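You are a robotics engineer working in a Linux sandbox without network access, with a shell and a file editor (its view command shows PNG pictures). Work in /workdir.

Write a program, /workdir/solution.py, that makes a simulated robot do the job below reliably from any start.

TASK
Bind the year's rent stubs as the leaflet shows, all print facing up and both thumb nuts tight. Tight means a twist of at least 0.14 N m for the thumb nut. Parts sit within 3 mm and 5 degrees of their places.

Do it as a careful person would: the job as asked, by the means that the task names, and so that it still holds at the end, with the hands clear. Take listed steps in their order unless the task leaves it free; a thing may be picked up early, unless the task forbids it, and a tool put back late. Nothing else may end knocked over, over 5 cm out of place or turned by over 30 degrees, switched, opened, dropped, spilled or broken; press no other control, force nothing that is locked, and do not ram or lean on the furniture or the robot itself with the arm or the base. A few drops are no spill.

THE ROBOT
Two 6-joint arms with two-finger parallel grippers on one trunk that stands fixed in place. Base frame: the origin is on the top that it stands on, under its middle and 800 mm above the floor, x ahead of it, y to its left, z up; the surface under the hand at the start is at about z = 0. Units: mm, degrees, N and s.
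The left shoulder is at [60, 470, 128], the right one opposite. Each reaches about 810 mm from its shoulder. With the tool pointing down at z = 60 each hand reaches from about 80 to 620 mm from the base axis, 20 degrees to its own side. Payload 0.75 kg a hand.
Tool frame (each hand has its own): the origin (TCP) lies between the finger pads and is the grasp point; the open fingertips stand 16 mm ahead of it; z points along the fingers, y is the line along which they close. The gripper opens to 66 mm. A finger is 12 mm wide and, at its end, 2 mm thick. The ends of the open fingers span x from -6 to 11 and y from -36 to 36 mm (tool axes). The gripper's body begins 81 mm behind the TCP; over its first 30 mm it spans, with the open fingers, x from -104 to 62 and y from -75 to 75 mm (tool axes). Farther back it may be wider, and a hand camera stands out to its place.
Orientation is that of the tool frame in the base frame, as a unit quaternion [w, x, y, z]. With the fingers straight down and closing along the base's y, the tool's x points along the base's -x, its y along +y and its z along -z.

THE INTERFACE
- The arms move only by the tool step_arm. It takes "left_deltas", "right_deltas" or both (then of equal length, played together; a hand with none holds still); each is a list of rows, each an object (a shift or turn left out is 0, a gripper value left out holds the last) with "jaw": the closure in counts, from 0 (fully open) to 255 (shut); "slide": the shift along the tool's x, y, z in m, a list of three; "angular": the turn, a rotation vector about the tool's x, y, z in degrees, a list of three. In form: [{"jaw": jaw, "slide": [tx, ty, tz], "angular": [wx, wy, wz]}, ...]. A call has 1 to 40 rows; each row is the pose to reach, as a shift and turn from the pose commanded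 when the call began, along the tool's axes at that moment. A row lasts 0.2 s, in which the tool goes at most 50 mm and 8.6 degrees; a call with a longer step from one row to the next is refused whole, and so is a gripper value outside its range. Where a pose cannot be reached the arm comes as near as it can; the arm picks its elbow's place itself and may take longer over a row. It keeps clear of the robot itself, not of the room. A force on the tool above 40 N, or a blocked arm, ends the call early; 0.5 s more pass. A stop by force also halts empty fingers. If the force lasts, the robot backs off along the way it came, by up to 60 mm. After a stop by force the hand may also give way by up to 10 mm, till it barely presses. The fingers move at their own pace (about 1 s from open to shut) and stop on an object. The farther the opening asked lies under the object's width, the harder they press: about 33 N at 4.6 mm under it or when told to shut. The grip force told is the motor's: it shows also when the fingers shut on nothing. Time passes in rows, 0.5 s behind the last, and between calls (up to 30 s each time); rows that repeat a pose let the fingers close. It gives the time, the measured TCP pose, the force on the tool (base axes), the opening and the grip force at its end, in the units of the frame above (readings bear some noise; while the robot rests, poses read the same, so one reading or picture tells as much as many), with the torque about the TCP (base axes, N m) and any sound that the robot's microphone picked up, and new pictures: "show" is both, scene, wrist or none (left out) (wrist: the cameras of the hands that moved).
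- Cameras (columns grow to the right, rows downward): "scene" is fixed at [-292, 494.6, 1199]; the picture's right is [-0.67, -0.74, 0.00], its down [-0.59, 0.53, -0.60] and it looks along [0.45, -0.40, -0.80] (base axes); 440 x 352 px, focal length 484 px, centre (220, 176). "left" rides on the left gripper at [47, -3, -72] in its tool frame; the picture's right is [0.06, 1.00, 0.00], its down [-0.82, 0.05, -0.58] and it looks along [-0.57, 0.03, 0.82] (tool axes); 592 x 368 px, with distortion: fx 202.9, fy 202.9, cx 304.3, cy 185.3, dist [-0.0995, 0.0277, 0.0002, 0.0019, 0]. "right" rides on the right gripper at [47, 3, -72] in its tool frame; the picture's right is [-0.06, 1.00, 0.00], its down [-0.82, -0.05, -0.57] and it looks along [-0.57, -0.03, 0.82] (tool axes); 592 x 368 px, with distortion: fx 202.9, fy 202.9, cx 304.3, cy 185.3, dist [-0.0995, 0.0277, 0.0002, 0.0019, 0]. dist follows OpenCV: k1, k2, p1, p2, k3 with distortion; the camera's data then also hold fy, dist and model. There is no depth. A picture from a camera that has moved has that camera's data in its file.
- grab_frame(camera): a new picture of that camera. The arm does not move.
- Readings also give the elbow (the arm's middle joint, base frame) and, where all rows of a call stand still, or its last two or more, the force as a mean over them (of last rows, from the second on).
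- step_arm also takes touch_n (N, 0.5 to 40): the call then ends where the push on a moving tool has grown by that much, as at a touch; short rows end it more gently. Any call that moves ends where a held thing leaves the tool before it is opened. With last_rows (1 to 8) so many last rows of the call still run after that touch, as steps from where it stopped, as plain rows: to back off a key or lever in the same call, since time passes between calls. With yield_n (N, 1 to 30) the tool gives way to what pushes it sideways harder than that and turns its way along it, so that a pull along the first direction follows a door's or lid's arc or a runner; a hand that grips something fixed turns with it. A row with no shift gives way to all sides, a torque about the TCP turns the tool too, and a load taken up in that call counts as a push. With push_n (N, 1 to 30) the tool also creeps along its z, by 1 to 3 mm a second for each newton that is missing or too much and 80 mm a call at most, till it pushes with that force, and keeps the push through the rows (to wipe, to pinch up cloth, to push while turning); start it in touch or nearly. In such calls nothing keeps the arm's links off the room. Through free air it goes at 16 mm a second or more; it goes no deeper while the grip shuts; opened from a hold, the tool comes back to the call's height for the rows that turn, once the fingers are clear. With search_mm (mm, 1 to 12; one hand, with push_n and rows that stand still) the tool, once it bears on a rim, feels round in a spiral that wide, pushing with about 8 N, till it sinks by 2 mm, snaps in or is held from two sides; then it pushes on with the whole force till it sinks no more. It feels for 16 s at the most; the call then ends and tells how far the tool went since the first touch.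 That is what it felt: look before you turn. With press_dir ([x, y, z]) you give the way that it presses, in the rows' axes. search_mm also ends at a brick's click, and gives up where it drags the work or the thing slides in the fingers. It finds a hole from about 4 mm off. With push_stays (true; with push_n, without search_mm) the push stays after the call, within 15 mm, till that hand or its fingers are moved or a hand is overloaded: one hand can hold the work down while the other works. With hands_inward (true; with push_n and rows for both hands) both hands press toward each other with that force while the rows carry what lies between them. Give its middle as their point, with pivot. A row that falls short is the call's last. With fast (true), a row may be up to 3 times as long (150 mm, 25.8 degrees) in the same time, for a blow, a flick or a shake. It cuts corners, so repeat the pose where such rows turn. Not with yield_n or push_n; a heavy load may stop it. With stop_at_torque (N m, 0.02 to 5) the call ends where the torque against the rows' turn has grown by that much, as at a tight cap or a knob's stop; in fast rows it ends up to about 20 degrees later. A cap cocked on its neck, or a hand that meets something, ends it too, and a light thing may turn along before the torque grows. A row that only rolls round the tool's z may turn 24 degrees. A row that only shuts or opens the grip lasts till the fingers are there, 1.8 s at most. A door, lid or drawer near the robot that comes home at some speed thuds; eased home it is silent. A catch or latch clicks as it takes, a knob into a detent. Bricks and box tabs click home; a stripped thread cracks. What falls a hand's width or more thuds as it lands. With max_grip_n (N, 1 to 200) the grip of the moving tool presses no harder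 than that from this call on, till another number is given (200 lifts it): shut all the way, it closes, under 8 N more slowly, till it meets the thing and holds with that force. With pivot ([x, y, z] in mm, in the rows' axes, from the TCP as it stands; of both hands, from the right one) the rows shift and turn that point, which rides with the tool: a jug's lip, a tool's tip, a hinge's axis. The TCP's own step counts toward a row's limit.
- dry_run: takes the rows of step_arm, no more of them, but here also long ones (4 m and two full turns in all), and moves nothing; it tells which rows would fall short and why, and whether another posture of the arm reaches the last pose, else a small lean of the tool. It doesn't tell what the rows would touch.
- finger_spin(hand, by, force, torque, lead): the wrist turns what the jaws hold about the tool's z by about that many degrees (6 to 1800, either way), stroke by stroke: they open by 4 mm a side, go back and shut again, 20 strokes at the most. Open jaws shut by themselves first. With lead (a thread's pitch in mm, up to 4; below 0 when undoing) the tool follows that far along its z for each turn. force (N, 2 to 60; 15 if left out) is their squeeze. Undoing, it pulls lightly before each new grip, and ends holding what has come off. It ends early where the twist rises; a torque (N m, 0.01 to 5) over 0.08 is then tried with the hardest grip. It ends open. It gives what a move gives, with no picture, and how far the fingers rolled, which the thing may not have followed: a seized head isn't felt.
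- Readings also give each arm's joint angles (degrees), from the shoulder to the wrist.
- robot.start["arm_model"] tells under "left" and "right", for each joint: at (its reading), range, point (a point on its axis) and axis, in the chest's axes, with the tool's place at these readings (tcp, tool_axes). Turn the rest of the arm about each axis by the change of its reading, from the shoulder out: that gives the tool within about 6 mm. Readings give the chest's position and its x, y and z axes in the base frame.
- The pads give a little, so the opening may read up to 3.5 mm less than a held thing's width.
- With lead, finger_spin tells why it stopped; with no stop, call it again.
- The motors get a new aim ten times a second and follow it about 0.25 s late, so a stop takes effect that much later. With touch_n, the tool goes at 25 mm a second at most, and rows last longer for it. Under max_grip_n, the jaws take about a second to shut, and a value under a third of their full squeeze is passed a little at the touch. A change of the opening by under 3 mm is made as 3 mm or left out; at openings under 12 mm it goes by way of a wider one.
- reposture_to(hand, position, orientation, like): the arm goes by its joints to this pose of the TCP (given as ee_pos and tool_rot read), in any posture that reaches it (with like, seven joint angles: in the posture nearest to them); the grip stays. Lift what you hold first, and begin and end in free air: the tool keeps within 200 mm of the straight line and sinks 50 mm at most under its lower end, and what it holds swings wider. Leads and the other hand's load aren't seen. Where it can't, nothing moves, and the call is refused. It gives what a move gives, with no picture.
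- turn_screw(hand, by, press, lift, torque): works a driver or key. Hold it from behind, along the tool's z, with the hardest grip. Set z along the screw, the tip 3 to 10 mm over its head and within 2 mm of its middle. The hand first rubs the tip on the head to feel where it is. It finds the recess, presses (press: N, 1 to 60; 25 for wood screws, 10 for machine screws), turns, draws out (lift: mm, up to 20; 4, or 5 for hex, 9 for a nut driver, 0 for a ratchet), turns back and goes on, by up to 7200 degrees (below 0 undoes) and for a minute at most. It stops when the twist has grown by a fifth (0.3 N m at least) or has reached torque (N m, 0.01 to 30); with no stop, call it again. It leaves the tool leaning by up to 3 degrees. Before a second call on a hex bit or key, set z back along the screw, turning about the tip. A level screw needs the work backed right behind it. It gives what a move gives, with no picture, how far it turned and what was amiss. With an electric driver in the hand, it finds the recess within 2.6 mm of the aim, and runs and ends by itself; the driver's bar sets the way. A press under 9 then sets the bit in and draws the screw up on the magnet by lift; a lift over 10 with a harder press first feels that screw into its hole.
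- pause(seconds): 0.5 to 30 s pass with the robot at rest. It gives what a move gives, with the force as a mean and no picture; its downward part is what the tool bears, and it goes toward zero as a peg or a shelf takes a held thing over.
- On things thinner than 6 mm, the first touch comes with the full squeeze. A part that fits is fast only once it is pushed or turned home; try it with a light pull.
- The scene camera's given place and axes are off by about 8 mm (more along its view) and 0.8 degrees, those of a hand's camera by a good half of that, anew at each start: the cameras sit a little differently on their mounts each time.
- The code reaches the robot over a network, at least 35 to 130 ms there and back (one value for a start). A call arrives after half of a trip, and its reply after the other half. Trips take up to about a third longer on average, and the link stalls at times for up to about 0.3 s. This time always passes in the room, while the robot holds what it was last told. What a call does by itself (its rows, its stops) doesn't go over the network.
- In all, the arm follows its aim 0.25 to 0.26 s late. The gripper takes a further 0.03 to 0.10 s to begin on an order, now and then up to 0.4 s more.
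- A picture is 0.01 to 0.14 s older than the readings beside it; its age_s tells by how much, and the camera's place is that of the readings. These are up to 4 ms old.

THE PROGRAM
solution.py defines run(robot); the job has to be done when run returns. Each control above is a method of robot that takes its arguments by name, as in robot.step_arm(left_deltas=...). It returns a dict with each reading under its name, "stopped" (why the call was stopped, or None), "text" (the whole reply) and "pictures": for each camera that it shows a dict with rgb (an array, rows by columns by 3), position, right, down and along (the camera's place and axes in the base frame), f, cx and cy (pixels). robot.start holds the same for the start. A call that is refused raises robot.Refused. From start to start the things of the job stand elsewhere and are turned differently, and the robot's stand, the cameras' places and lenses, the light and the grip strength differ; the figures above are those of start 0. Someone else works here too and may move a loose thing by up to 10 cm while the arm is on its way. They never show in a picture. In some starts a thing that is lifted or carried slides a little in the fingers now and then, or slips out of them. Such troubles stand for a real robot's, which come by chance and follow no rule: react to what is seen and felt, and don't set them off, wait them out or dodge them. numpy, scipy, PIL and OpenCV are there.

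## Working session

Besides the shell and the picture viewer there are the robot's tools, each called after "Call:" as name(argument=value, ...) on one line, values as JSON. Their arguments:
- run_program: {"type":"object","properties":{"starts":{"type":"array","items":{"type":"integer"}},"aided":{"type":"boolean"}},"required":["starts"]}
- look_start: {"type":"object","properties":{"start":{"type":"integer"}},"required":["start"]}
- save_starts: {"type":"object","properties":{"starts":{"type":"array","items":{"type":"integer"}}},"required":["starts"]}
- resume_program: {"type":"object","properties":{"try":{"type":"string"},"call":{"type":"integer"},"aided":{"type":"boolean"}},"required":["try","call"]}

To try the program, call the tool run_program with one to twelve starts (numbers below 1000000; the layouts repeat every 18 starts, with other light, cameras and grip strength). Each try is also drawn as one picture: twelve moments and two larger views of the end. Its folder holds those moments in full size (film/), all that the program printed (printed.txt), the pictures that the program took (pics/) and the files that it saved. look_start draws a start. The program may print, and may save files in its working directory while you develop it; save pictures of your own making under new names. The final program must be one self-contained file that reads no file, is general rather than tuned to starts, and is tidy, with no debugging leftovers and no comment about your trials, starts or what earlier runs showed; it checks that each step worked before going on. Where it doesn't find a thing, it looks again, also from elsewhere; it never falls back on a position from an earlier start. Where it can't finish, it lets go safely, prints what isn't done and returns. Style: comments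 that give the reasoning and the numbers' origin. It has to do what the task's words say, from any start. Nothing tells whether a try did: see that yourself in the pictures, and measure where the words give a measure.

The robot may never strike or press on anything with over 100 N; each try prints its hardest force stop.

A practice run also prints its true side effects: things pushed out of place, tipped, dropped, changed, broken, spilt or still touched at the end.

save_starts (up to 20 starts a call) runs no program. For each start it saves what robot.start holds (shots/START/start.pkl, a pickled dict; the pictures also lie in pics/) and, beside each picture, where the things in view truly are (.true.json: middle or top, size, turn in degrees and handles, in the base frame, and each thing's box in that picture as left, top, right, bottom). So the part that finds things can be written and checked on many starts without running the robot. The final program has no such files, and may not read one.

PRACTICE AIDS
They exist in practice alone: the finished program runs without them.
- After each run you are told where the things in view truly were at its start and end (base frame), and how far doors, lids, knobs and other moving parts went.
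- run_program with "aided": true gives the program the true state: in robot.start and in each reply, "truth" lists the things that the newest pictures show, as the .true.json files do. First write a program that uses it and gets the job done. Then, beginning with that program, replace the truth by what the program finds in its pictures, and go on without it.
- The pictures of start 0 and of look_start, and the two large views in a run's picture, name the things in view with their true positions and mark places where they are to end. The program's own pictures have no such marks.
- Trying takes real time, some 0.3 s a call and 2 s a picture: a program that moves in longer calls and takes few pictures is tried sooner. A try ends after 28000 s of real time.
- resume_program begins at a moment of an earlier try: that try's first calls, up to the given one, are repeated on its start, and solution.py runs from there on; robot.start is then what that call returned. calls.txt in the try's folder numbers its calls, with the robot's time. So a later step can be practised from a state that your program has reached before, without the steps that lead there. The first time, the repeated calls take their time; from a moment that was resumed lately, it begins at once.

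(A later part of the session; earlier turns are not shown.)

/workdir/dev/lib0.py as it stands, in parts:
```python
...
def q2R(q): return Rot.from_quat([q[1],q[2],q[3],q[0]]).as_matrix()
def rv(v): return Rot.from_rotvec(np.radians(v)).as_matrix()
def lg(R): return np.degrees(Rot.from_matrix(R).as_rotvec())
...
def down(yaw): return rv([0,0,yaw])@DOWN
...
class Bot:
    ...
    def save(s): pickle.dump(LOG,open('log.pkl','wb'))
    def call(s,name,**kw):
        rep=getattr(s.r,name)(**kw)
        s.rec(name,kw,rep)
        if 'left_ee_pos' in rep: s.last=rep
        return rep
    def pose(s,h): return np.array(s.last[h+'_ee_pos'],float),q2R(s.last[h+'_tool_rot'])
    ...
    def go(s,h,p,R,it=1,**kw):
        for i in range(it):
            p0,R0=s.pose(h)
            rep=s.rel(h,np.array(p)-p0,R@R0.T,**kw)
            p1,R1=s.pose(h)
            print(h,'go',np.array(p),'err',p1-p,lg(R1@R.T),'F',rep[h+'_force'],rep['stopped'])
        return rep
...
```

Call:
run_program(starts=[0])

```text
start 0: the program ran to its end; ended at 64 s after 58 calls; force stops 0; side effects: none; picture: runs/004_start0/film.png
truly, at the start (base frame, mm): binder back middle [264.0, -3.0, 37.0], turned -99.0 degrees; stub block middle [391.0, 313.0, 14.0], turned -89.0 degrees; divider middle [358.0, -339.0, 16.0], turned -96.0 degrees; stub block middle [309.0, 176.0, 14.0], turned -89.0 degrees; divider middle [290.0, -195.0, 16.0], turned -96.0 degrees; stub block middle [392.0, 177.0, 14.0], turned -89.0 degrees; divider middle [373.0, -204.0, 16.0], turned -96.0 degrees; stub block middle [308.0, 312.0, 14.0], turned -89.0 degrees; divider middle [276.0, -330.0, 16.0], turned -96.0 degrees; binder cover middle [208.0, -181.0, 17.0], turned -96.0 degrees;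 clamp bar middle [225.0, 312.0, 17.0], turned -89.0 degrees; thumb nut middle [223.0, 225.0, 15.0], turned 172.0 degrees; thumb nut middle [226.0, 157.0, 15.0], turned -89.0 degrees; divider board middle [283.0, -260.0, 8.0], turned -96.0 degrees; stub board middle [308.0, 242.0, 8.0], turned -89.0 degrees; binder leaflet middle [631.0, -6.0, 268.0], turned -89.0 degrees
truly, at the end (base frame, mm): binder back middle [264.0, -3.0, 37.0], turned -99.0 degrees; stub block middle [391.0, 313.0, 14.0], turned -89.0 degrees; divider middle [358.0, -339.0, 16.0], turned -96.0 degrees; stub block middle [309.0, 176.0, 14.0], turned -89.0 degrees; divider middle [290.0, -195.0, 16.0], turned -96.0 degrees; stub block middle [392.0, 177.0, 14.0], turned -89.0 degrees; divider middle [373.0, -204.0, 16.0], turned -96.0 degrees; stub block middle [308.0, 312.0, 14.0], turned -89.0 degrees; divider middle [276.0, -330.0, 16.0], turned -96.0 degrees; binder cover middle [208.0, -181.0, 17.0], turned -96.0 degrees; clamp bar middle [225.0, 312.0, 17.0], turned -89.0 degrees; thumb nut middle [223.0, 225.0, 15.0], turned 172.0 degrees; thumb nut middle [226.0, 157.0, 15.0], turned -89.0 degrees; stub board middle [308.0, 242.0, 8.0], turned -89.0 degrees; divider board middle [283.0, -260.0, 8.0], turned -96.0 degrees; leaflet riser middle [612.0, -6.0, 68.0], turned -89.0 degrees

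step 1 -1 49.4 [282.   14.9 148.1] [ 0.57 -0.08 -0.08] F [-4.6, 9.5, -4.0] [-0.02, -0.1, -0.09] [64.1, 31.6, 0.0, 59.3, -0.2, 89.5, 153.9]
step 1 -1 50.3 [282.5  14.5 150.2] [ 0.32 -0.16 -0.16] F [-5.2, 11.4, -3.1] [-0.08, -0.11, -0.12] [64.1, 31.6, 0.0, 59.0, -0.2, 89.7, 153.9]
step 2 1 51.1 [282.4  14.  151. ] [ 0.24 -0.24 -0.16] F [-4.9, 11.0, -4.1] [-0.06, -0.1, -0.11] [64.1, 31.6, 0.0, 58.8, -0.2, 89.8, 153.9]
step 2 1 51.9 [282.   14.1 151.5] [ 0.32 -0.16 -0.16] F [-4.5, 11.2, -3.6] [-0.03, -0.07, -0.07] [64.1, 31.6, 0.0, 58.7, -0.2, 89.9, 154.0]
step 2 1 52.9 [281.8  13.9 153.3] [ 0.32 -0.16 -0.16] F [-5.1, 11.7, -3.5] [-0.03, -0.08, -0.09] [64.2, 31.6, 0.0, 58.3, -0.2, 90.3, 154.0]
step 2 1 53.7 [281.6  13.7 154.3] [ 0.32 -0.16 -0.16] F [-5.2, 11.5, -4.4] [-0.05, -0.06, -0.14] [64.2, 31.6, 0.0, 58.0, -0.2, 90.5, 154.0]
step 2 1 54.5 [281.5  13.6 154.9] [ 0.32 -0.16 -0.16] F [-5.6, 11.6, -4.2] [-0.04, -0.04, -0.11] [64.2, 31.6, 0.0, 57.9, -0.2, 90.6, 154.1]
step 2 1 55.4 [281.7  13.4 155.5] [ 0.41 -0.08 -0.16] F [-3.9, 9.4, -3.7] [-0.06, -0.06, -0.08] [64.2, 31.7, 0.0, 57.6, -0.2, 90.9, 154.1]
step 2 1 56.2 [281.5  13.8 155.5] [ 0.57 -0.08 -0.16] F [-3.8, 10.5, -4.4] [-0.05, -0.08, -0.09] [64.2, 31.7, 0.0, 57.6, -0.2, 91.0, 154.1]
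step 2 1 57.0 [281.1  14.1 155.6] [ 0.65 -0.   -0.16] F [-4.1, 9.3, -3.7] [-0.07, -0.08, -0.06] [64.2, 31.7, 0.0, 57.6, -0.2, 91.1, 154.1]
step 2 -1 57.8 [281.1  14.  155.8] [ 0.49 -0.   -0.16] F [-3.9, 9.7, -3.7] [0.06, -0.05, -0.08] [64.2, 31.7, 0.0, 57.6, -0.2, 91.1, 154.1]
step 2 -1 58.7 [281.2  13.9 156. ] [ 0.49 -0.16 -0.16] F [-5.0, 9.8, -3.5] [0.08, 0.01, -0.11] [64.2, 31.7, 0.0, 57.5, -0.2, 91.1, 154.1]
step 2 -1 59.5 [281.8  13.4 156. ] [ 0.24 -0.08 -0.08] F [-3.5, 7.0, -2.2] [0.08, 0.0, -0.07] [64.2, 31.7, 0.0, 57.5, -0.2, 90.9, 154.1]
step 2 -1 60.3 [281.9  12.5 156.4] [ 0.08 -0.24 -0.16] F [-2.6, 6.6, -1.9] [0.03, -0.04, -0.06] [64.2, 31.7, 0.0, 57.5, -0.2, 90.7, 154.1]
step 2 -1 61.2 [282.   12.3 156.4] [ 0.08 -0.24 -0.16] F [-2.1, 6.4, -0.2] [0.04, 0.01, -0.05] [64.2, 31.7, 0.0, 57.5, -0.2, 90.7, 154.1]
step 2 -1 62.0 [282.6  11.9 155.9] [-0.08 -0.24 -0.16] F [-2.1, 4.4, -0.4] [0.06, -0.05, -0.08] [64.2, 31.7, 0.0, 57.5, -0.2, 90.5, 154.1]
step 2 -1 62.8 [282.8  11.1 156. ] [-0.24 -0.4  -0.08] F [-0.2, 2.3, 1.9] [0.06, 0.04, -0.1] [64.2, 31.7, 0.0, 57.5, -0.2, 90.3, 154.1]
step 2 -1 63.7 [282.9  10.8 154.9] [-0.49 -0.49 -0.16] F [1.2, -2.8, 1.9] [0.08, 0.0, -0.07] [64.2, 31.7, 0.0, 57.8, -0.2, 89.9, 154.1]
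```

```bash
cd /workdir; cat $(ls -d runs/* | tail -1)/printed.txt | sed 's/  */ /g'
```

```text
right go [ 250 -300 280] err [2.2 1.8 0.3] [ 0.23 -0.34 0.11] F [3.5, 5.1, 3.0] None
left go [280 10 150] err [2.2 2.6 4.5] [-0.32 -0.49 -0.32] F [1.2, 0.6, 3.1] None
at 4.8 [282.2 12.6 154.5] [-0.32 -0.49 -0.32] F [1.2, 0.6, 3.1] [0.1, 0.0, -0.09] [64.2, 31.2, 0.0, 58.6, -0.2, 89.6, 153.9]
pause 6.5 [282.3 12.5 154.3] [-0.32 -0.49 -0.08] F [0.1, 2.0, 2.8] [0.04, -0.05, -0.15] [64.2, 31.3, 0.0, 58.6, -0.3, 89.5, 154.0]
pause 8.1 [282.3 12.5 154.3] [-0.32 -0.49 -0.08] F [0.0, 2.3, 0.9] [0.1, -0.02, -0.11] [64.2, 31.3, 0.0, 58.6, -0.2, 89.5, 154.0]
pause 9.7 [282.3 12.5 154.3] [-0.32 -0.49 -0.08] F [0.2, 1.4, 2.4] [0.09, -0.01, -0.06] [64.2, 31.3, 0.0, 58.6, -0.2, 89.5, 154.0]
pause10 20.3 [282.3 12.5 154.3] [-0.32 -0.49 -0.08] F [0.0, 1.1, 1.2] [0.05, -0.03, -0.13] [64.2, 31.3, 0.0, 58.7, -0.2, 89.5, 154.0]
zero 21.2 [282.3 12.5 154.3] [-0.32 -0.49 -0.08] F [-0.9, 2.5, 1.2] [0.09, 0.01, -0.09] [64.2, 31.3, 0.0, 58.7, -0.2, 89.5, 154.0]
zero 22.0 [282.3 12.5 154.3] [-0.32 -0.49 -0.08] F [-0.9, 3.2, 2.1] [0.06, -0.01, -0.11] [64.2, 31.3, 0.0, 58.7, -0.2, 89.5, 154.0]
zero 22.8 [282.3 12.5 154.3] [-0.32 -0.49 -0.08] F [-0.5, 1.9, 2.1] [0.04, 0.0, -0.08] [64.2, 31.3, 0.0, 58.7, -0.2, 89.5, 154.0]
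zero 23.6 [282.3 12.5 154.3] [-0.32 -0.49 -0.08] F [-0.5, 1.4, 2.3] [0.07, -0.01, -0.1] [64.2, 31.3, 0.0, 58.7, -0.2, 89.5, 154.0]
step 0 1 24.5 [282.3 12.5 152.9] [-0.24 -0.4 -0.08] F [-0.7, 5.6, -0.4] [-0.03, -0.06, -0.05] [64.2, 31.4, 0.0, 58.7, -0.2, 89.5, 154.0]
step 0 1 25.3 [282.1 12.9 150.9] [ 0.16 -0.32 -0.16] F [-4.1, 10.4, -2.4] [-0.04, -0.06, -0.05] [64.2, 31.6, 0.0, 58.6, -0.2, 89.6, 154.0]
step 0 1 26.1 [282.3 12.6 150.4] [ 0.24 -0.24 -0.16] F [-5.8, 11.4, -4.6] [-0.05, -0.08, -0.01] [64.2, 31.8, 0.0, 58.4, -0.2, 89.8, 154.0]
step 0 1 27.0 [282.4 12.4 150.2] [ 0.24 -0.24 -0.16] F [-5.1, 10.6, -3.6] [0.04, -0.03, 0.02] [64.2, 31.9, 0.0, 58.3, -0.2, 89.9, 154.0]
step 0 1 27.8 [282.6 11.4 150.4] [ 0.24 -0.24 -0.16] F [-5.9, 11.4, -3.5] [-0.04, -0.06, 0.05] [64.2, 32.2, 0.0, 57.9, -0.2, 90.1, 154.0]
step 0 1 28.6 [283.9 11.3 150.4] [ 0.32 -0.16 0. ] F [-5.8, 11.0, -3.1] [-0.04, -0.09, 0.04] [64.1, 32.3, 0.0, 57.6, -0.2, 90.2, 154.0]
step 0 1 29.5 [284.7 11.3 150.1] [ 0.24 -0.08 0.08] F [-6.2, 12.2, -3.3] [-0.07, -0.1, 0.09] [64.0, 32.5, 0.0, 57.3, -0.2, 90.3, 154.0]
step 0 1 30.3 [286.3 12. 150. ] [ 0.24 -0.08 0.08] F [-6.2, 11.6, -3.8] [-0.04, -0.09, 0.06] [63.8, 32.5, 0.0, 57.3, -0.2, 90.3, 153.8]
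step 0 -1 31.1 [286.2 12.1 150. ] [ 0.24 -0.08 0.08] F [-4.5, 8.9, -2.4] [-0.09, -0.05, 0.05] [63.8, 32.5, 0.0, 57.3, -0.2, 90.4, 153.8]
step 0 -1 32.0 [286.2 12.2 150. ] [ 0.24 -0.08 0.08] F [-4.8, 9.1, -3.1] [-0.06, -0.07, 0.07] [63.8, 32.5, 0.0, 57.3, -0.2, 90.4, 153.8]
step 0 -1 32.8 [286.2 12.1 150. ] [ 0.24 -0.08 0.08] F [-1.5, 4.0, -0.9] [0.05, -0.03, 0.04] [63.8, 32.5, 0.0, 57.3, -0.2, 90.4, 153.8]
step 0 -1 33.6 [286.9 11.2 149.7] [ 0.08 -0.24 0.08] F [2.4, -6.2, 3.0] [0.09, 0.02, -0.05] [63.8, 32.5, 0.0, 57.4, -0.2, 90.0, 153.8]
step 0 -1 34.5 [286.7 11.7 148.2] [ 0.16 -0.16 0.08] F [4.3, -6.6, 3.3] [0.09, 0.0, 0.0] [63.8, 32.5, 0.0, 57.6, -0.2, 89.9, 153.8]
step 0 -1 35.3 [285.2 11.4 148.2] [ 0.24 -0.08 -0.16] F [0.7, -1.8, -0.1] [-0.05, -0.08, -0.12] [64.0, 32.6, 0.0, 57.6, -0.2, 90.0, 153.8]
step 0 -1 36.1 [284.7 10.9 147.3] [ 0.32 -0.16 -0.16] F [4.8, -8.9, 3.1] [0.07, 0.01, -0.1] [64.0, 32.6, 0.0, 57.8, -0.2, 89.8, 153.9]
step 0 -1 37.0 [284.2 10.7 147.2] [ 0.32 -0.16 -0.16] F [4.0, -8.0, 2.2] [0.1, -0.01, -0.12] [64.1, 32.6, 0.0, 57.8, -0.2, 89.8, 153.9]
step 1 1 37.8 [284.1 11.1 146.6] [ 0.24 -0.08 -0.16] F [4.3, -9.0, 2.9] [0.07, -0.01, -0.1] [64.1, 32.6, 0.0, 57.9, -0.2, 89.8, 153.9]
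step 1 1 38.6 [283.3 12.1 142.9] [ 0.65 -0. -0.16] F [5.6, -11.7, 1.7] [0.08, 0.0, -0.07] [64.1, 32.5, 0.0, 58.7, -0.2, 89.4, 153.9]
step 1 1 39.5 [283.2 12.3 142.6] [ 0.81 0.16 -0.16] F [6.8, -13.4, 2.2] [-0.01, 0.0, -0.04] [64.1, 32.5, 0.0, 58.7, -0.2, 89.4, 153.9]
step 1 1 40.3 [282.9 13. 142.2] [ 0.81 0.16 -0.16] F [7.1, -12.5, 1.4] [0.08, 0.01, -0.04] [64.1, 32.5, 0.0, 58.9, -0.2, 89.4, 153.9]
step 1 1 41.1 [282.7 13.6 142.2] [ 0.81 0.16 -0.16] F [5.6, -13.3, 1.8] [0.05, -0.01, -0.06] [64.1, 32.3, 0.0, 59.2, -0.2, 89.3, 153.9]
step 1 1 42.0 [282. 15. 142.3] [ 0.81 0.16 -0.16] F [6.4, -13.3, 2.7] [0.06, -0.02, -0.05] [64.1, 31.9, 0.0, 59.8, -0.2, 89.0, 153.9]
step 1 1 42.8 [281.9 15.2 142.7] [ 0.81 0.16 -0.16] F [7.3, -12.8, 2.5] [0.08, 0.02, -0.03] [64.1, 31.9, 0.0, 59.8, -0.2, 89.0, 153.9]
step 1 1 43.6 [281.6 16.4 142.9] [ 0.81 0.16 -0.16] F [6.1, -12.9, 1.6] [0.06, 0.0, -0.02] [64.1, 31.6, 0.0, 60.3, -0.2, 88.9, 153.9]
step 1 -1 44.4 [281.6 16.3 142.9] [ 0.81 0.16 -0.16] F [3.8, -9.1, 1.0] [0.1, -0.01, 0.0] [64.1, 31.6, 0.0, 60.3, -0.2, 88.9, 153.9]
step 1 -1 45.3 [281.6 16.3 142.9] [ 0.81 0.16 -0.16] F [4.5, -9.7, 1.5] [0.06, -0.02, -0.01] [64.1, 31.6, 0.0, 60.3, -0.2, 88.9, 153.9]
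step 1 -1 46.1 [281.5 16.7 142.9] [ 0.89 0.08 -0.16] F [-1.5, 1.8, -3.3] [-0.04, -0.07, -0.04] [64.1, 31.6, 0.0, 60.3, -0.2, 89.0, 153.9]
step 1 -1 46.9 [281.3 16.4 143.8] [ 0.89 0.08 -0.16] F [-2.6, 6.7, -3.2] [-0.04, -0.07, -0.07] [64.1, 31.6, 0.0, 60.1, -0.2, 89.1, 153.9]
step 1 -1 47.8 [281.5 16. 144.7] [ 0.81 0.16 -0.16] F [-2.9, 6.9, -2.6] [-0.09, -0.09, -0.05] [64.1, 31.6, 0.0, 60.0, -0.2, 89.2, 153.9]
step 1 -1 48.6 [281.9 15.8 145.9] [ 0.73 -0.08 -0.16] F [-3.6, 8.6, -3.0] [-0.07, -0.06, -0.11] [64.1, 31.6, 0.0, 59.8, -0.2, 89.2, 153.9]
step 1 -1 49.4 [282. 14.9 148.1] [ 0.57 -0.08 -0.08] F [-4.6, 9.5, -4.0] [-0.02, -0.1, -0.09] [64.1, 31.6, 0.0, 59.3, -0.2, 89.5, 153.9]
step 1 -1 50.3 [282.5 14.5 150.2] [ 0.32 -0.16 -0.16] F [-5.2, 11.4, -3.1] [-0.08, -0.11, -0.12] [64.1, 31.6, 0.0, 59.0, -0.2, 89.7, 153.9]
step 2 1 51.1 [282.4 14. 151. ] [ 0.24 -0.24 -0.16] F [-4.9, 11.0, -4.1] [-0.06, -0.1, -0.11] [64.1, 31.6, 0.0, 58.8, -0.2, 89.8, 153.9]
step 2 1 51.9 [282. 14.1 151.5] [ 0.32 -0.16 -0.16] F [-4.5, 11.2, -3.6] [-0.03, -0.07, -0.07] [64.1, 31.6, 0.0, 58.7, -0.2, 89.9, 154.0]
step 2 1 52.9 [281.8 13.9 153.3] [ 0.32 -0.16 -0.16] F [-5.1, 11.7, -3.5] [-0.03, -0.08, -0.09] [64.2, 31.6, 0.0, 58.3, -0.2, 90.3, 154.0]
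step 2 1 53.7 [281.6 13.7 154.3] [ 0.32 -0.16 -0.16] F [-5.2, 11.5, -4.4] [-0.05, -0.06, -0.14] [64.2, 31.6, 0.0, 58.0, -0.2, 90.5, 154.0]
step 2 1 54.5 [281.5 13.6 154.9] [ 0.32 -0.16 -0.16] F [-5.6, 11.6, -4.2] [-0.04, -0.04, -0.11] [64.2, 31.6, 0.0, 57.9, -0.2, 90.6, 154.1]
step 2 1 55.4 [281.7 13.4 155.5] [ 0.41 -0.08 -0.16] F [-3.9, 9.4, -3.7] [-0.06, -0.06, -0.08] [64.2, 31.7, 0.0, 57.6, -0.2, 90.9, 154.1]
step 2 1 56.2 [281.5 13.8 155.5] [ 0.57 -0.08 -0.16] F [-3.8, 10.5, -4.4] [-0.05, -0.08, -0.09] [64.2, 31.7, 0.0, 57.6, -0.2, 91.0, 154.1]
step 2 1 57.0 [281.1 14.1 155.6] [ 0.65 -0. -0.16] F [-4.1, 9.3, -3.7] [-0.07, -0.08, -0.06] [64.2, 31.7, 0.0, 57.6, -0.2, 91.1, 154.1]
step 2 -1 57.8 [281.1 14. 155.8] [ 0.49 -0. -0.16] F [-3.9, 9.7, -3.7] [0.06, -0.05, -0.08] [64.2, 31.7, 0.0, 57.6, -0.2, 91.1, 154.1]
step 2 -1 58.7 [281.2 13.9 156. ] [ 0.49 -0.16 -0.16] F [-5.0, 9.8, -3.5] [0.08, 0.01, -0.11] [64.2, 31.7, 0.0, 57.5, -0.2, 91.1, 154.1]
step 2 -1 59.5 [281.8 13.4 156. ] [ 0.24 -0.08 -0.08] F [-3.5, 7.0, -2.2] [0.08, 0.0, -0.07] [64.2, 31.7, 0.0, 57.5, -0.2, 90.9, 154.1]
step 2 -1 60.3 [281.9 12.5 156.4] [ 0.08 -0.24 -0.16] F [-2.6, 6.6, -1.9] [0.03, -0.04, -0.06] [64.2, 31.7, 0.0, 57.5, -0.2, 90.7, 154.1]
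step 2 -1 61.2 [282. 12.3 156.4] [ 0.08 -0.24 -0.16] F [-2.1, 6.4, -0.2] [0.04, 0.01, -0.05] [64.2, 31.7, 0.0, 57.5, -0.2, 90.7, 154.1]
step 2 -1 62.0 [282.6 11.9 155.9] [-0.08 -0.24 -0.16] F [-2.1, 4.4, -0.4] [0.06, -0.05, -0.08] [64.2, 31.7, 0.0, 57.5, -0.2, 90.5, 154.1]
step 2 -1 62.8 [282.8 11.1 156. ] [-0.24 -0.4 -0.08] F [-0.2, 2.3, 1.9] [0.06, 0.04, -0.1] [64.2, 31.7, 0.0, 57.5, -0.2, 90.3, 154.1]
step 2 -1 63.7 [282.9 10.8 154.9] [-0.49 -0.49 -0.16] F [1.2, -2.8, 1.9] [0.08, 0.0, -0.07] [64.2, 31.7, 0.0, 57.8, -0.2, 89.9, 154.1]
```

```bash
cd /workdir; cat >> dev/lib0.py <<'EOF'
IDX=[0,1,3,4,5,6]
class Kin:
    def __init__(s,start,h):
        m=start['arm_model'][h]
        s.at=np.array(m['at'])[IDX]; s.pt=np.array(m['point'])[IDX]+np.array(start['chest position'])
        s.ax=np.array(m['axis'])[IDX]; s.ax/=np.linalg.norm(s.ax,axis=1)[:,None]
        s.tcp=np.array(m['tcp'])+np.array(start['chest position'])
        U,_,V=np.linalg.svd(np.array(m['tool_axes']).T); s.R=U@V
    def fk(s,q,jac=False):
        R=np.eye(3); t=np.zeros(3); A=[];P=[]
        for a,p,d in zip(s.ax,s.pt,np.array(q)-s.at):
            A.append(R@a); P.append(R@p+t)
            Ri=rv(a*d); t=t+R@(p-Ri@p); R=R@Ri
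        pos=R@s.tcp+t
        if not jac: return pos,R@s.R
        J=np.array([np.r_[np.radians(np.cross(a,pos-p)),a] for a,p in zip(A,P)]).T
        return pos,R@s.R,J
    def ik(s,p,R,q):
        q=np.array(q,float)
        for i in range(30):
            p0,R0,J=s.fk(q,True)
            d=np.linalg.solve(J,np.r_[p-p0,lg(R@R0.T)]); m=np.abs(d).max()
            q+=d*min(1,15/max(m,1e-9))
            if m<1e-4: break
        return q
    def read(s,rep,h):
        q=np.array(rep[h+'_joint angles'])[IDX]
        p0,R0,J=s.fk(q,True)
        e=np.r_[np.array(rep[h+'_ee_pos'])-p0,lg(q2R(rep[h+'_tool_rot'])@R0.T)]
        W=np.r_[[1/.06]*3,[1/.04]*3]
        A=np.vstack([J*W[:,None],np.eye(6)/.03])
        return q+np.linalg.lstsq(A,np.r_[e*W,np.zeros(6)],rcond=None)[0]
EOF
cat > dev/t.py <<'EOF'
import sys; sys.path.insert(0,'dev')
from lib0 import *
L=pickle.load(open('runs/003_start0/log.pkl','rb'))
for h in ('left','right'):
    K=Kin(L[0][2],h)
    for n,kw,rep in L[::4]:
        if h+'_ee_pos' in rep:
            q=np.array(rep[h+'_joint angles'])[IDX]
            p,R=K.fk(q)
            q2=K.ik(np.array(rep[h+'_ee_pos']),q2R(rep[h+'_tool_rot']),q)
            print(h,q,p-rep[h+'_ee_pos'],lg(R@q2R(rep[h+'_tool_rot']).T),q2-q)
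    print(K.fk(np.zeros(6)))
    # geometry
    print([np.linalg.norm(K.pt[i+1]-K.pt[i]).round(1) for i in range(5)], np.linalg.norm(K.tcp-K.pt[4]))
EOF
python3 dev/t.py
```

```text
left [ 53.2  25.8  46.9   0.  108.7  52.7] [ 0.14 -0.06  0.18] [-0.15 -0.12  0.01] [ 0.01  0.14 -0.2   0.01  0.24  0.  ]
left [ 53.   39.2  13.3 -17.4 114.5  43.9] [-0.12 -0.15  0.02] [ 0.01 -0.07  0.02] [-0.05  0.49 -1.    0.02  0.51 -0.2 ]
left [ 42.9  -7.3 102.9   0.   82.4  43.2] [ 0.02 -0.48  0.23] [-0.11 -0.02  0.01] [-0.02 -0.    0.04 -0.06  0.05 -0.02]
left [ 42.1  -4.3 109.1  -0.2  73.9 131.8] [-0.12 -0.04  0.09] [-0.12 -0.05  0.02] [ 0.01  0.09 -0.08 -0.06  0.11  0.01]
left [ 49.8   9.9 105.2   0.1  66.  139.3] [-0.11 -0.11  0.02] [ 0.01 -0.03 -0.09] [-0.04  0.01 -0.01  0.03  0.01  0.03]
left [ 44.2 -17.  136.9   0.1  59.6 134.2] [ 0.02  0.09 -0.19] [ 0.04 -0.06 -0.06] [-0.04 -0.   -0.04  0.08  0.06 -0.02]
left [ 59.2   1.1 118.9  -0.2  60.6 149.1] [-0.08  0.33 -0.24] [ 0.08 -0.09 -0.07] [-0.05  0.02 -0.08  0.13  0.04 -0.05]
left [ 66.3  32.   51.2   0.   96.2 155.7] [-0.03 -0.1   0.22] [-0.1  -0.   -0.06] [ 0.01  0.07 -0.07 -0.04  0.1   0.07]
left [66.8 33.6 59.6  0.  86.9 67.1] [-0.23 -0.22  0.21] [-0.03 -0.01  0.01] [-0.03 -0.    0.04 -0.   -0.01 -0.04]
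left [ 41.5  -6.6 102.5   1.1  83.2  41.4] [-0.34  0.05  0.12] [-0.04 -0.   -0.04] [-0.01  0.07 -0.06 -0.03  0.01  0.03]
(array([119.37, 469.93, 927.79]), array([[ 1.,  0., -0.],
       [-0.,  1.,  0.],
       [ 0., -0.,  1.]]))
[np.float64(48.0), np.float64(305.9), np.float64(200.0), np.float64(100.0), np.float64(104.7)] 199.76411089082043
right [ 51.1  12.5  68.4   0.  100.5  50.7] [-0.05  0.32 -0.57] [-0.06  0.04  0.02] [-0.04 -0.08  0.    0.01  0.01 -0.02]
right [ 42.  -18.7  99.4  -0.1  99.   41.8] [ 0.07  0.02 -0.03] [0.01 0.01 0.03] [ 0.02 -0.01  0.   -0.02  0.01  0.04]
right [ 42.  -18.7  99.4   0.   99.   41.8] [-0.16  0.28 -0.03] [-0.03  0.08  0.04] [-0.05 -0.06  0.05 -0.03 -0.06 -0.01]
right [ 42.  -18.7  99.4   0.   99.   41.8] [-0.16  0.28 -0.03] [-0.03  0.08  0.04] [-0.05 -0.06  0.05 -0.03 -0.06 -0.01]
right [ 42.  -18.7  99.4   0.   99.   41.8] [-0.16  0.28 -0.03] [-0.03  0.08  0.04] [-0.05 -0.06  0.05 -0.03 -0.06 -0.01]
right [ 42.  -18.7  99.4   0.   99.   41.8] [-0.16  0.28 -0.03] [-0.03  0.08  0.04] [-0.05 -0.06  0.05 -0.03 -0.06 -0.01]
right [ 42.  -18.7  99.4   0.   99.   41.8] [-0.16  0.28 -0.13] [-0.03  0.08  0.04] [-0.05 -0.06  0.03 -0.03 -0.04 -0.01]
right [ 42.  -18.7  99.4   0.   99.   41.8] [-0.16  0.38 -0.13] [-0.03  0.08  0.04] [-0.06 -0.07  0.04 -0.03 -0.04 -0.02]
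right [ 42.  -18.7  99.4   0.   99.   41.8] [-0.16  0.38 -0.13] [-0.03  0.08  0.04] [-0.06 -0.07  0.04 -0.03 -0.04 -0.02]
right [ 42.  -18.7  99.4   0.   99.   41.8] [-0.16  0.38 -0.13] [-0.03  0.08  0.04] [-0.06 -0.07  0.04 -0.03 -0.04 -0.02]
(array([ 119.41, -469.96,  927.73]), array([[ 1., -0., -0.],
       [ 0.,  1.,  0.],
       [ 0., -0.,  1.]]))
[np.float64(48.0), np.float64(305.9), np.float64(200.0), np.float64(100.0), np.float64(104.7)] 199.7531977215884
```

```bash
cd /workdir; cat > dev/e3.py <<'EOF'
def run(robot):
    b=Bot(robot); h='left'; K=Kin(robot.start,h)
    R0=down(90)
    b.go('right',[250,-300,280],down(0))
    b.go(h,[280,10,120],R0)
    qc=K.read(b.last,h); q0=qc.copy()
    def jrows(qs):
        nonlocal qc
        p0,Rc=K.fk(qc); rows=[]
        for q in qs:
            p,R=K.fk(q); rows.append(dict(slide=list(Rc.T@(p-p0)/1000),angular=list(lg(Rc.T@R))))
        qc=np.array(qs[-1]).copy()
        return b.call('step_arm',**{h+'_deltas':rows})
    for j in range(6):
        out=[]
        for s,n in ((1,10),(-1,20),(1,10)):
            for i in range(n):
                d=np.zeros(6); d[j]=0.12*s
                jrows([qc+d]); q=K.read(b.last,h); out.append(q-q0)
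        out=np.array(out)
        print('joint',j,' '.join('%.2f'%v for v in out[:,j]),'| others range',np.ptp(out,axis=0))
    for amp,per in ((1.2,4),(1.2,2),(1.2,6)):
      for trial in range(4):
        d=np.random.RandomState(trial).randn(6)*1.0
        jrows([q0+d]); a=K.read(b.last,h)-q0
        n=24
        jrows([q0+amp*(1-i/n)*(1 if (i%per)<per/2 else -1) for i in range(n)]+[q0])
        print('dither',amp,per,a,K.read(b.last,h)-q0,b.pose(h)[0])
    b.save()
EOF
cat dev/lib0.py dev/e3.py > solution.py
```

```text
(no output)
```

Call:
run_program(starts=[0])

```text
start 0: the program ran to its end; ended at 283 s after 266 calls; force stops 0; side effects: none; picture: runs/005_start0/film.png
truly, at the start (base frame, mm): binder back middle [264.0, -3.0, 37.0], turned -99.0 degrees; stub block middle [391.0, 313.0, 14.0], turned -89.0 degrees; divider middle [358.0, -339.0, 16.0], turned -96.0 degrees; stub block middle [309.0, 176.0, 14.0], turned -89.0 degrees; divider middle [290.0, -195.0, 16.0], turned -96.0 degrees; stub block middle [392.0, 177.0, 14.0], turned -89.0 degrees; divider middle [373.0, -204.0, 16.0], turned -96.0 degrees; stub block middle [308.0, 312.0, 14.0], turned -89.0 degrees; divider middle [276.0, -330.0, 16.0], turned -96.0 degrees; binder cover middle [208.0, -181.0, 17.0], turned -96.0 degrees; clamp bar middle [225.0, 312.0, 17.0], turned -89.0 degrees; thumb nut middle [223.0, 225.0, 15.0], turned 172.0 degrees; thumb nut middle [226.0, 157.0, 15.0], turned -89.0 degrees; divider board middle [283.0, -260.0, 8.0], turned -96.0 degrees; stub board middle [308.0, 242.0, 8.0], turned -89.0 degrees; binder leaflet middle [631.0, -6.0, 268.0], turned -89.0 degrees
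truly, at the end (base frame, mm): binder back middle [264.0, -3.0, 37.0], turned -99.0 degrees; stub block middle [391.0, 313.0, 14.0], turned -89.0 degrees; divider middle [358.0, -339.0, 16.0], turned -96.0 degrees; stub block middle [309.0, 176.0, 14.0], turned -89.0 degrees; divider middle [290.0, -195.0, 16.0], turned -96.0 degrees; stub block middle [392.0, 177.0, 14.0], turned -89.0 degrees; divider middle [373.0, -204.0, 16.0], turned -96.0 degrees; stub block middle [308.0, 312.0, 14.0], turned -89.0 degrees; divider middle [276.0, -330.0, 16.0], turned -96.0 degrees; binder cover middle [208.0, -181.0, 17.0], turned -96.0 degrees; clamp bar middle [225.0, 312.0, 17.0], turned -89.0 degrees; thumb nut middle [223.0, 225.0, 15.0], turned 172.0 degrees; thumb nut middle [226.0, 157.0, 15.0], turned -89.0 degrees; stub board middle [308.0, 242.0, 8.0], turned -89.0 degrees; divider board middle [283.0, -260.0, 8.0], turned -96.0 degrees; leaflet riser middle [612.0, -6.0, 68.0], turned -89.0 degrees
.83 0.81 0.84 0.83 0.83 0.81 0.83 0.85 0.84 0.84 0.88 | others range [0.09 0.88 0.24 0.28 0.85 0.05]
joint 2 -0.46 -0.48 -0.47 -0.44 -0.31 -0.31 -0.31 -0.11 0.15 0.49 0.48 0.44 0.44 0.45 0.46 0.42 0.30 0.32 0.23 0.06 -0.16 -0.16 -0.17 -0.17 -0.84 -0.97 -0.95 -0.94 -1.19 -1.19 -1.19 -1.17 -1.17 -1.17 -1.14 -1.14 -0.77 -0.66 -0.55 -0.17 | others range [0.06 0.06 1.68 0.34 0.88 0.04]
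joint 3 -0.14 -0.14 0.01 0.11 0.55 0.55 0.80 0.80 0.80 1.20 1.27 1.19 1.19 0.79 0.76 0.78 0.78 0.78 0.07 0.07 0.08 0.02 0.02 -0.39 -0.44 -0.44 -0.61 -0.60 -0.88 -0.91 -0.91 -0.88 -0.88 -0.88 -0.92 -0.60 -0.60 -0.22 -0.22 -0.20 | others range [0.05 0.06 0.24 2.19 0.88 0.07]
joint 4 0.25 0.76 0.76 0.85 1.28 1.25 1.06 1.25 1.16 1.33 1.33 1.55 1.55 1.33 1.33 1.34 1.33 0.44 0.51 0.51 0.71 0.72 -0.35 -0.17 -0.17 -0.10 0.06 0.11 -0.57 -0.55 -0.55 -0.55 -0.07 -0.17 -0.29 -0.27 -0.27 0.40 0.40 0.30 | others range [0.04 0.13 0.35 0.3  2.12 0.05]
joint 5 0.57 0.57 0.58 0.76 0.76 0.76 0.86 0.95 1.13 1.45 1.45 1.45 1.45 1.44 1.44 1.44 1.44 1.44 0.96 0.96 0.96 0.86 0.27 0.27 0.15 0.15 0.05 0.05 0.05 -0.53 -0.54 -0.54 -0.54 -0.54 -0.35 -0.35 -0.35 -0.35 -0.22 -0.22 | others range [0.04 0.05 0.04 0.24 0.76 1.99]
dither 1.2 4 [ 1.93  1.23 -0.51  1.99  2.82 -0.07] [ 0.06  0.97 -0.47  0.11  0.33  0.43] [281.3  10.3 119.3]
dither 1.2 4 [ 1.69  1.   -0.47 -0.97  1.31 -1.33] [ 0.18  1.32 -0.39 -0.09  0.24  0.76] [280.9  10.2 115.8]
dither 1.2 4 [ 0.15  1.33 -2.37  1.32 -0.86  0.14] [ 0.09  1.08 -0.47 -0.02  0.82  0.59] [280.7  11.9 118.4]
dither 1.2 4 [ 1.8   1.1  -0.48 -1.7   0.45  0.35] [ 0.12  1.28 -0.64 -0.13  0.34  0.67] [281.8   9.9 117.4]
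dither 1.2 2 [ 1.87  1.28  0.29  1.88  1.94 -0.03] [ 0.11  1.42 -0.29 -0.02  0.34  0.42] [281.   11.1 114.4]
dither 1.2 2 [ 1.55  1.32 -0.29 -0.87  1.24 -1.63] [ 0.15  1.66 -0.76  0.07  0.56  0.55] [280.8   9.8 114.7]
dither 1.2 2 [-0.16  1.67 -2.69  1.5  -0.76  0.19] [ 0.07  1.36 -0.37 -0.07  0.42  0.65] [281.4  11.2 115.3]
dither 1.2 2 [ 1.8   1.4  -0.44 -1.7   0.41  0.45] [ 0.05  1.4  -0.55  0.09  0.78  0.57] [280.9  11.6 116. ]
dither 1.2 6 [ 1.85  1.41  0.53  2.2   2.14 -0.03] [ 0.17  1.44 -0.77 -0.08  0.25  0.47] [281.6   8.9 116.7]
dither 1.2 6 [ 1.71  1.44 -0.84 -0.79  1.48 -1.45] [-0.04  1.47 -0.64  0.09  0.54  0.45] [282.1  10.9 115.7]
dither 1.2 6 [-0.03  1.48 -2.35  1.36 -0.97 -0.06] [ 0.07  1.5  -0.68 -0.1   0.67  0.53] [281.7  11.  115.7]
dither 1.2 6 [ 1.84  1.56 -0.72 -1.8   0.41  0.53] [ 0.15  1.14 -0.27  0.01  0.63  0.56] [280.1  11.8 116.8]
```

```bash
cd /workdir; head -8 $(ls -d runs/* | tail -1)/printed.txt | sed 's/  */ /g'
```

```text
right go [ 250 -300 280] err [1.9 2.3 0.5] [ 0.23 -0.34 0.11] F [3.5, 5.1, 3.0] None
left go [280 10 120] err [1.9 1.2 5.5] [-0.57 -0.73 -0.32] F [1.6, -0.6, 3.5] None
joint 0 0.01 0.02 0.11 0.30 0.43 0.62 0.67 0.85 1.04 1.04 1.04 1.04 1.05 1.05 1.03 0.87 0.65 0.52 0.40 0.37 0.27 0.09 -0.06 -0.11 -0.10 -0.25 -0.40 -0.54 -0.77 -0.84 -0.90 -0.91 -0.91 -0.75 -0.74 -0.67 -0.47 -0.25 -0.15 0.03 | others range [1.96 0.87 0.72 0.21 1.17 0.51]
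joint 1 0.85 0.86 0.88 0.87 0.88 0.86 1.37 1.42 1.65 1.65 1.65 1.67 1.67 1.69 1.68 1.68 1.66 1.67 1.67 1.66 1.66 1.68 1.68 1.48 1.34 1.35 1.36 1.27 1.17 0.83 0.81 0.84 0.83 0.83 0.81 0.83 0.85 0.84 0.84 0.88 | others range [0.09 0.88 0.24 0.28 0.85 0.05]
joint 2 -0.46 -0.48 -0.47 -0.44 -0.31 -0.31 -0.31 -0.11 0.15 0.49 0.48 0.44 0.44 0.45 0.46 0.42 0.30 0.32 0.23 0.06 -0.16 -0.16 -0.17 -0.17 -0.84 -0.97 -0.95 -0.94 -1.19 -1.19 -1.19 -1.17 -1.17 -1.17 -1.14 -1.14 -0.77 -0.66 -0.55 -0.17 | others range [0.06 0.06 1.68 0.34 0.88 0.04]
joint 3 -0.14 -0.14 0.01 0.11 0.55 0.55 0.80 0.80 0.80 1.20 1.27 1.19 1.19 0.79 0.76 0.78 0.78 0.78 0.07 0.07 0.08 0.02 0.02 -0.39 -0.44 -0.44 -0.61 -0.60 -0.88 -0.91 -0.91 -0.88 -0.88 -0.88 -0.92 -0.60 -0.60 -0.22 -0.22 -0.20 | others range [0.05 0.06 0.24 2.19 0.88 0.07]
joint 4 0.25 0.76 0.76 0.85 1.28 1.25 1.06 1.25 1.16 1.33 1.33 1.55 1.55 1.33 1.33 1.34 1.33 0.44 0.51 0.51 0.71 0.72 -0.35 -0.17 -0.17 -0.10 0.06 0.11 -0.57 -0.55 -0.55 -0.55 -0.07 -0.17 -0.29 -0.27 -0.27 0.40 0.40 0.30 | others range [0.04 0.13 0.35 0.3 2.12 0.05]
joint 5 0.57 0.57 0.58 0.76 0.76 0.76 0.86 0.95 1.13 1.45 1.45 1.45 1.45 1.44 1.44 1.44 1.44 1.44 0.96 0.96 0.96 0.86 0.27 0.27 0.15 0.15 0.05 0.05 0.05 -0.53 -0.54 -0.54 -0.54 -0.54 -0.35 -0.35 -0.35 -0.35 -0.22 -0.22 | others range [0.04 0.05 0.04 0.24 0.76 1.99]
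```

```bash
cd /workdir; python3 -c "import matplotlib; print(matplotlib.__version__)"; cat > dev/plot.py <<'EOF'
import numpy as np, cv2
COL=[(255,0,0),(0,160,0),(0,0,255),(200,120,0),(160,0,160),(0,160,160),(0,0,0),(120,120,120)]
def plot(panels,out,W=1400,H=170):
    im=np.full((H*len(panels),W,3),255,np.uint8)
    for k,(title,series) in enumerate(panels):
        xs=[np.asarray(s[0]) if isinstance(s,tuple) else np.arange(len(s)) for s in series]
        ys=[np.asarray(s[1]) if isinstance(s,tuple) else np.asarray(s) for s in series]
        lo=min(np.nanmin(y) for y in ys); hi=max(np.nanmax(y) for y in ys)+1e-9
        x0=min(x.min() for x in xs); x1=max(x.max() for x in xs)+1e-9
        cv2.line(im,(0,k*H),(W,k*H),(0,0,0))
        if lo<0<hi:
            y=int(k*H+8+(H-16)*hi/(hi-lo)); cv2.line(im,(0,y),(W,y),(200,200,200))
        for i,(x,y) in enumerate(zip(xs,ys)):
            P=np.c_[10+(x-x0)/(x1-x0)*(W-20),k*H+8+(H-16)*(hi-y)/(hi-lo)].astype(np.int32)
            if not isinstance(series[i],tuple): cv2.polylines(im,[P],False,COL[i%8],1,cv2.LINE_AA)
            for p in P: cv2.circle(im,tuple(int(v) for v in p),2 if isinstance(series[i],tuple) else 1,COL[i%8],-1)
        cv2.putText(im,f'{title} y[{lo:.2f},{hi:.2f}] x[{x0:.1f},{x1:.1f}]',(5,k*H+14),0,0.45,(0,0,0))
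    cv2.imwrite(out,im[...,::-1])
EOF
cat > dev/t.py <<'EOF'
import sys; sys.path.insert(0,'dev')
from lib0 import *
from plot import plot
L=pickle.load(open('runs/005_start0/log.pkl','rb')); h='left'
K=Kin(L[0][2],h)
q0=K.read(L[2][2],h); qc=q0.copy(); p,R=K.fk(qc)
Q=[];C=[];T=[]
for n,kw,rep in L[3:]:
    r=kw['left_deltas'][-1]; p=p+R@np.array(r['slide'])*1000; R=R@rv(r['angular']); qc=K.ik(p,R,qc)
    q=K.read(rep,h); Q.append(q-q0); C.append(qc-q0)
    J=K.fk(q,True)[2]; J[:3]=np.degrees(J[:3])/1000
    T.append(J.T@np.r_[rep['left_force'],rep['left_ft_torque']])
Q,C,T=map(np.array,(Q,C,T))
P=[]
for j in range(6):
    P.append((f'q{j} meas,cmd',[Q[:240,j],C[:240,j]])); P.append((f'tau{j}',[T[:240,j]]))
plot(P,'pics/a.png',H=110)
EOF
python3 dev/t.py
```

```text
Traceback (most recent call last):
  File "<string>", line 1, in <module>
    import matplotlib; print(matplotlib.__version__)
    ^^^^^^^^^^^^^^^^^
ModuleNotFoundError: No module named 'matplotlib'
```

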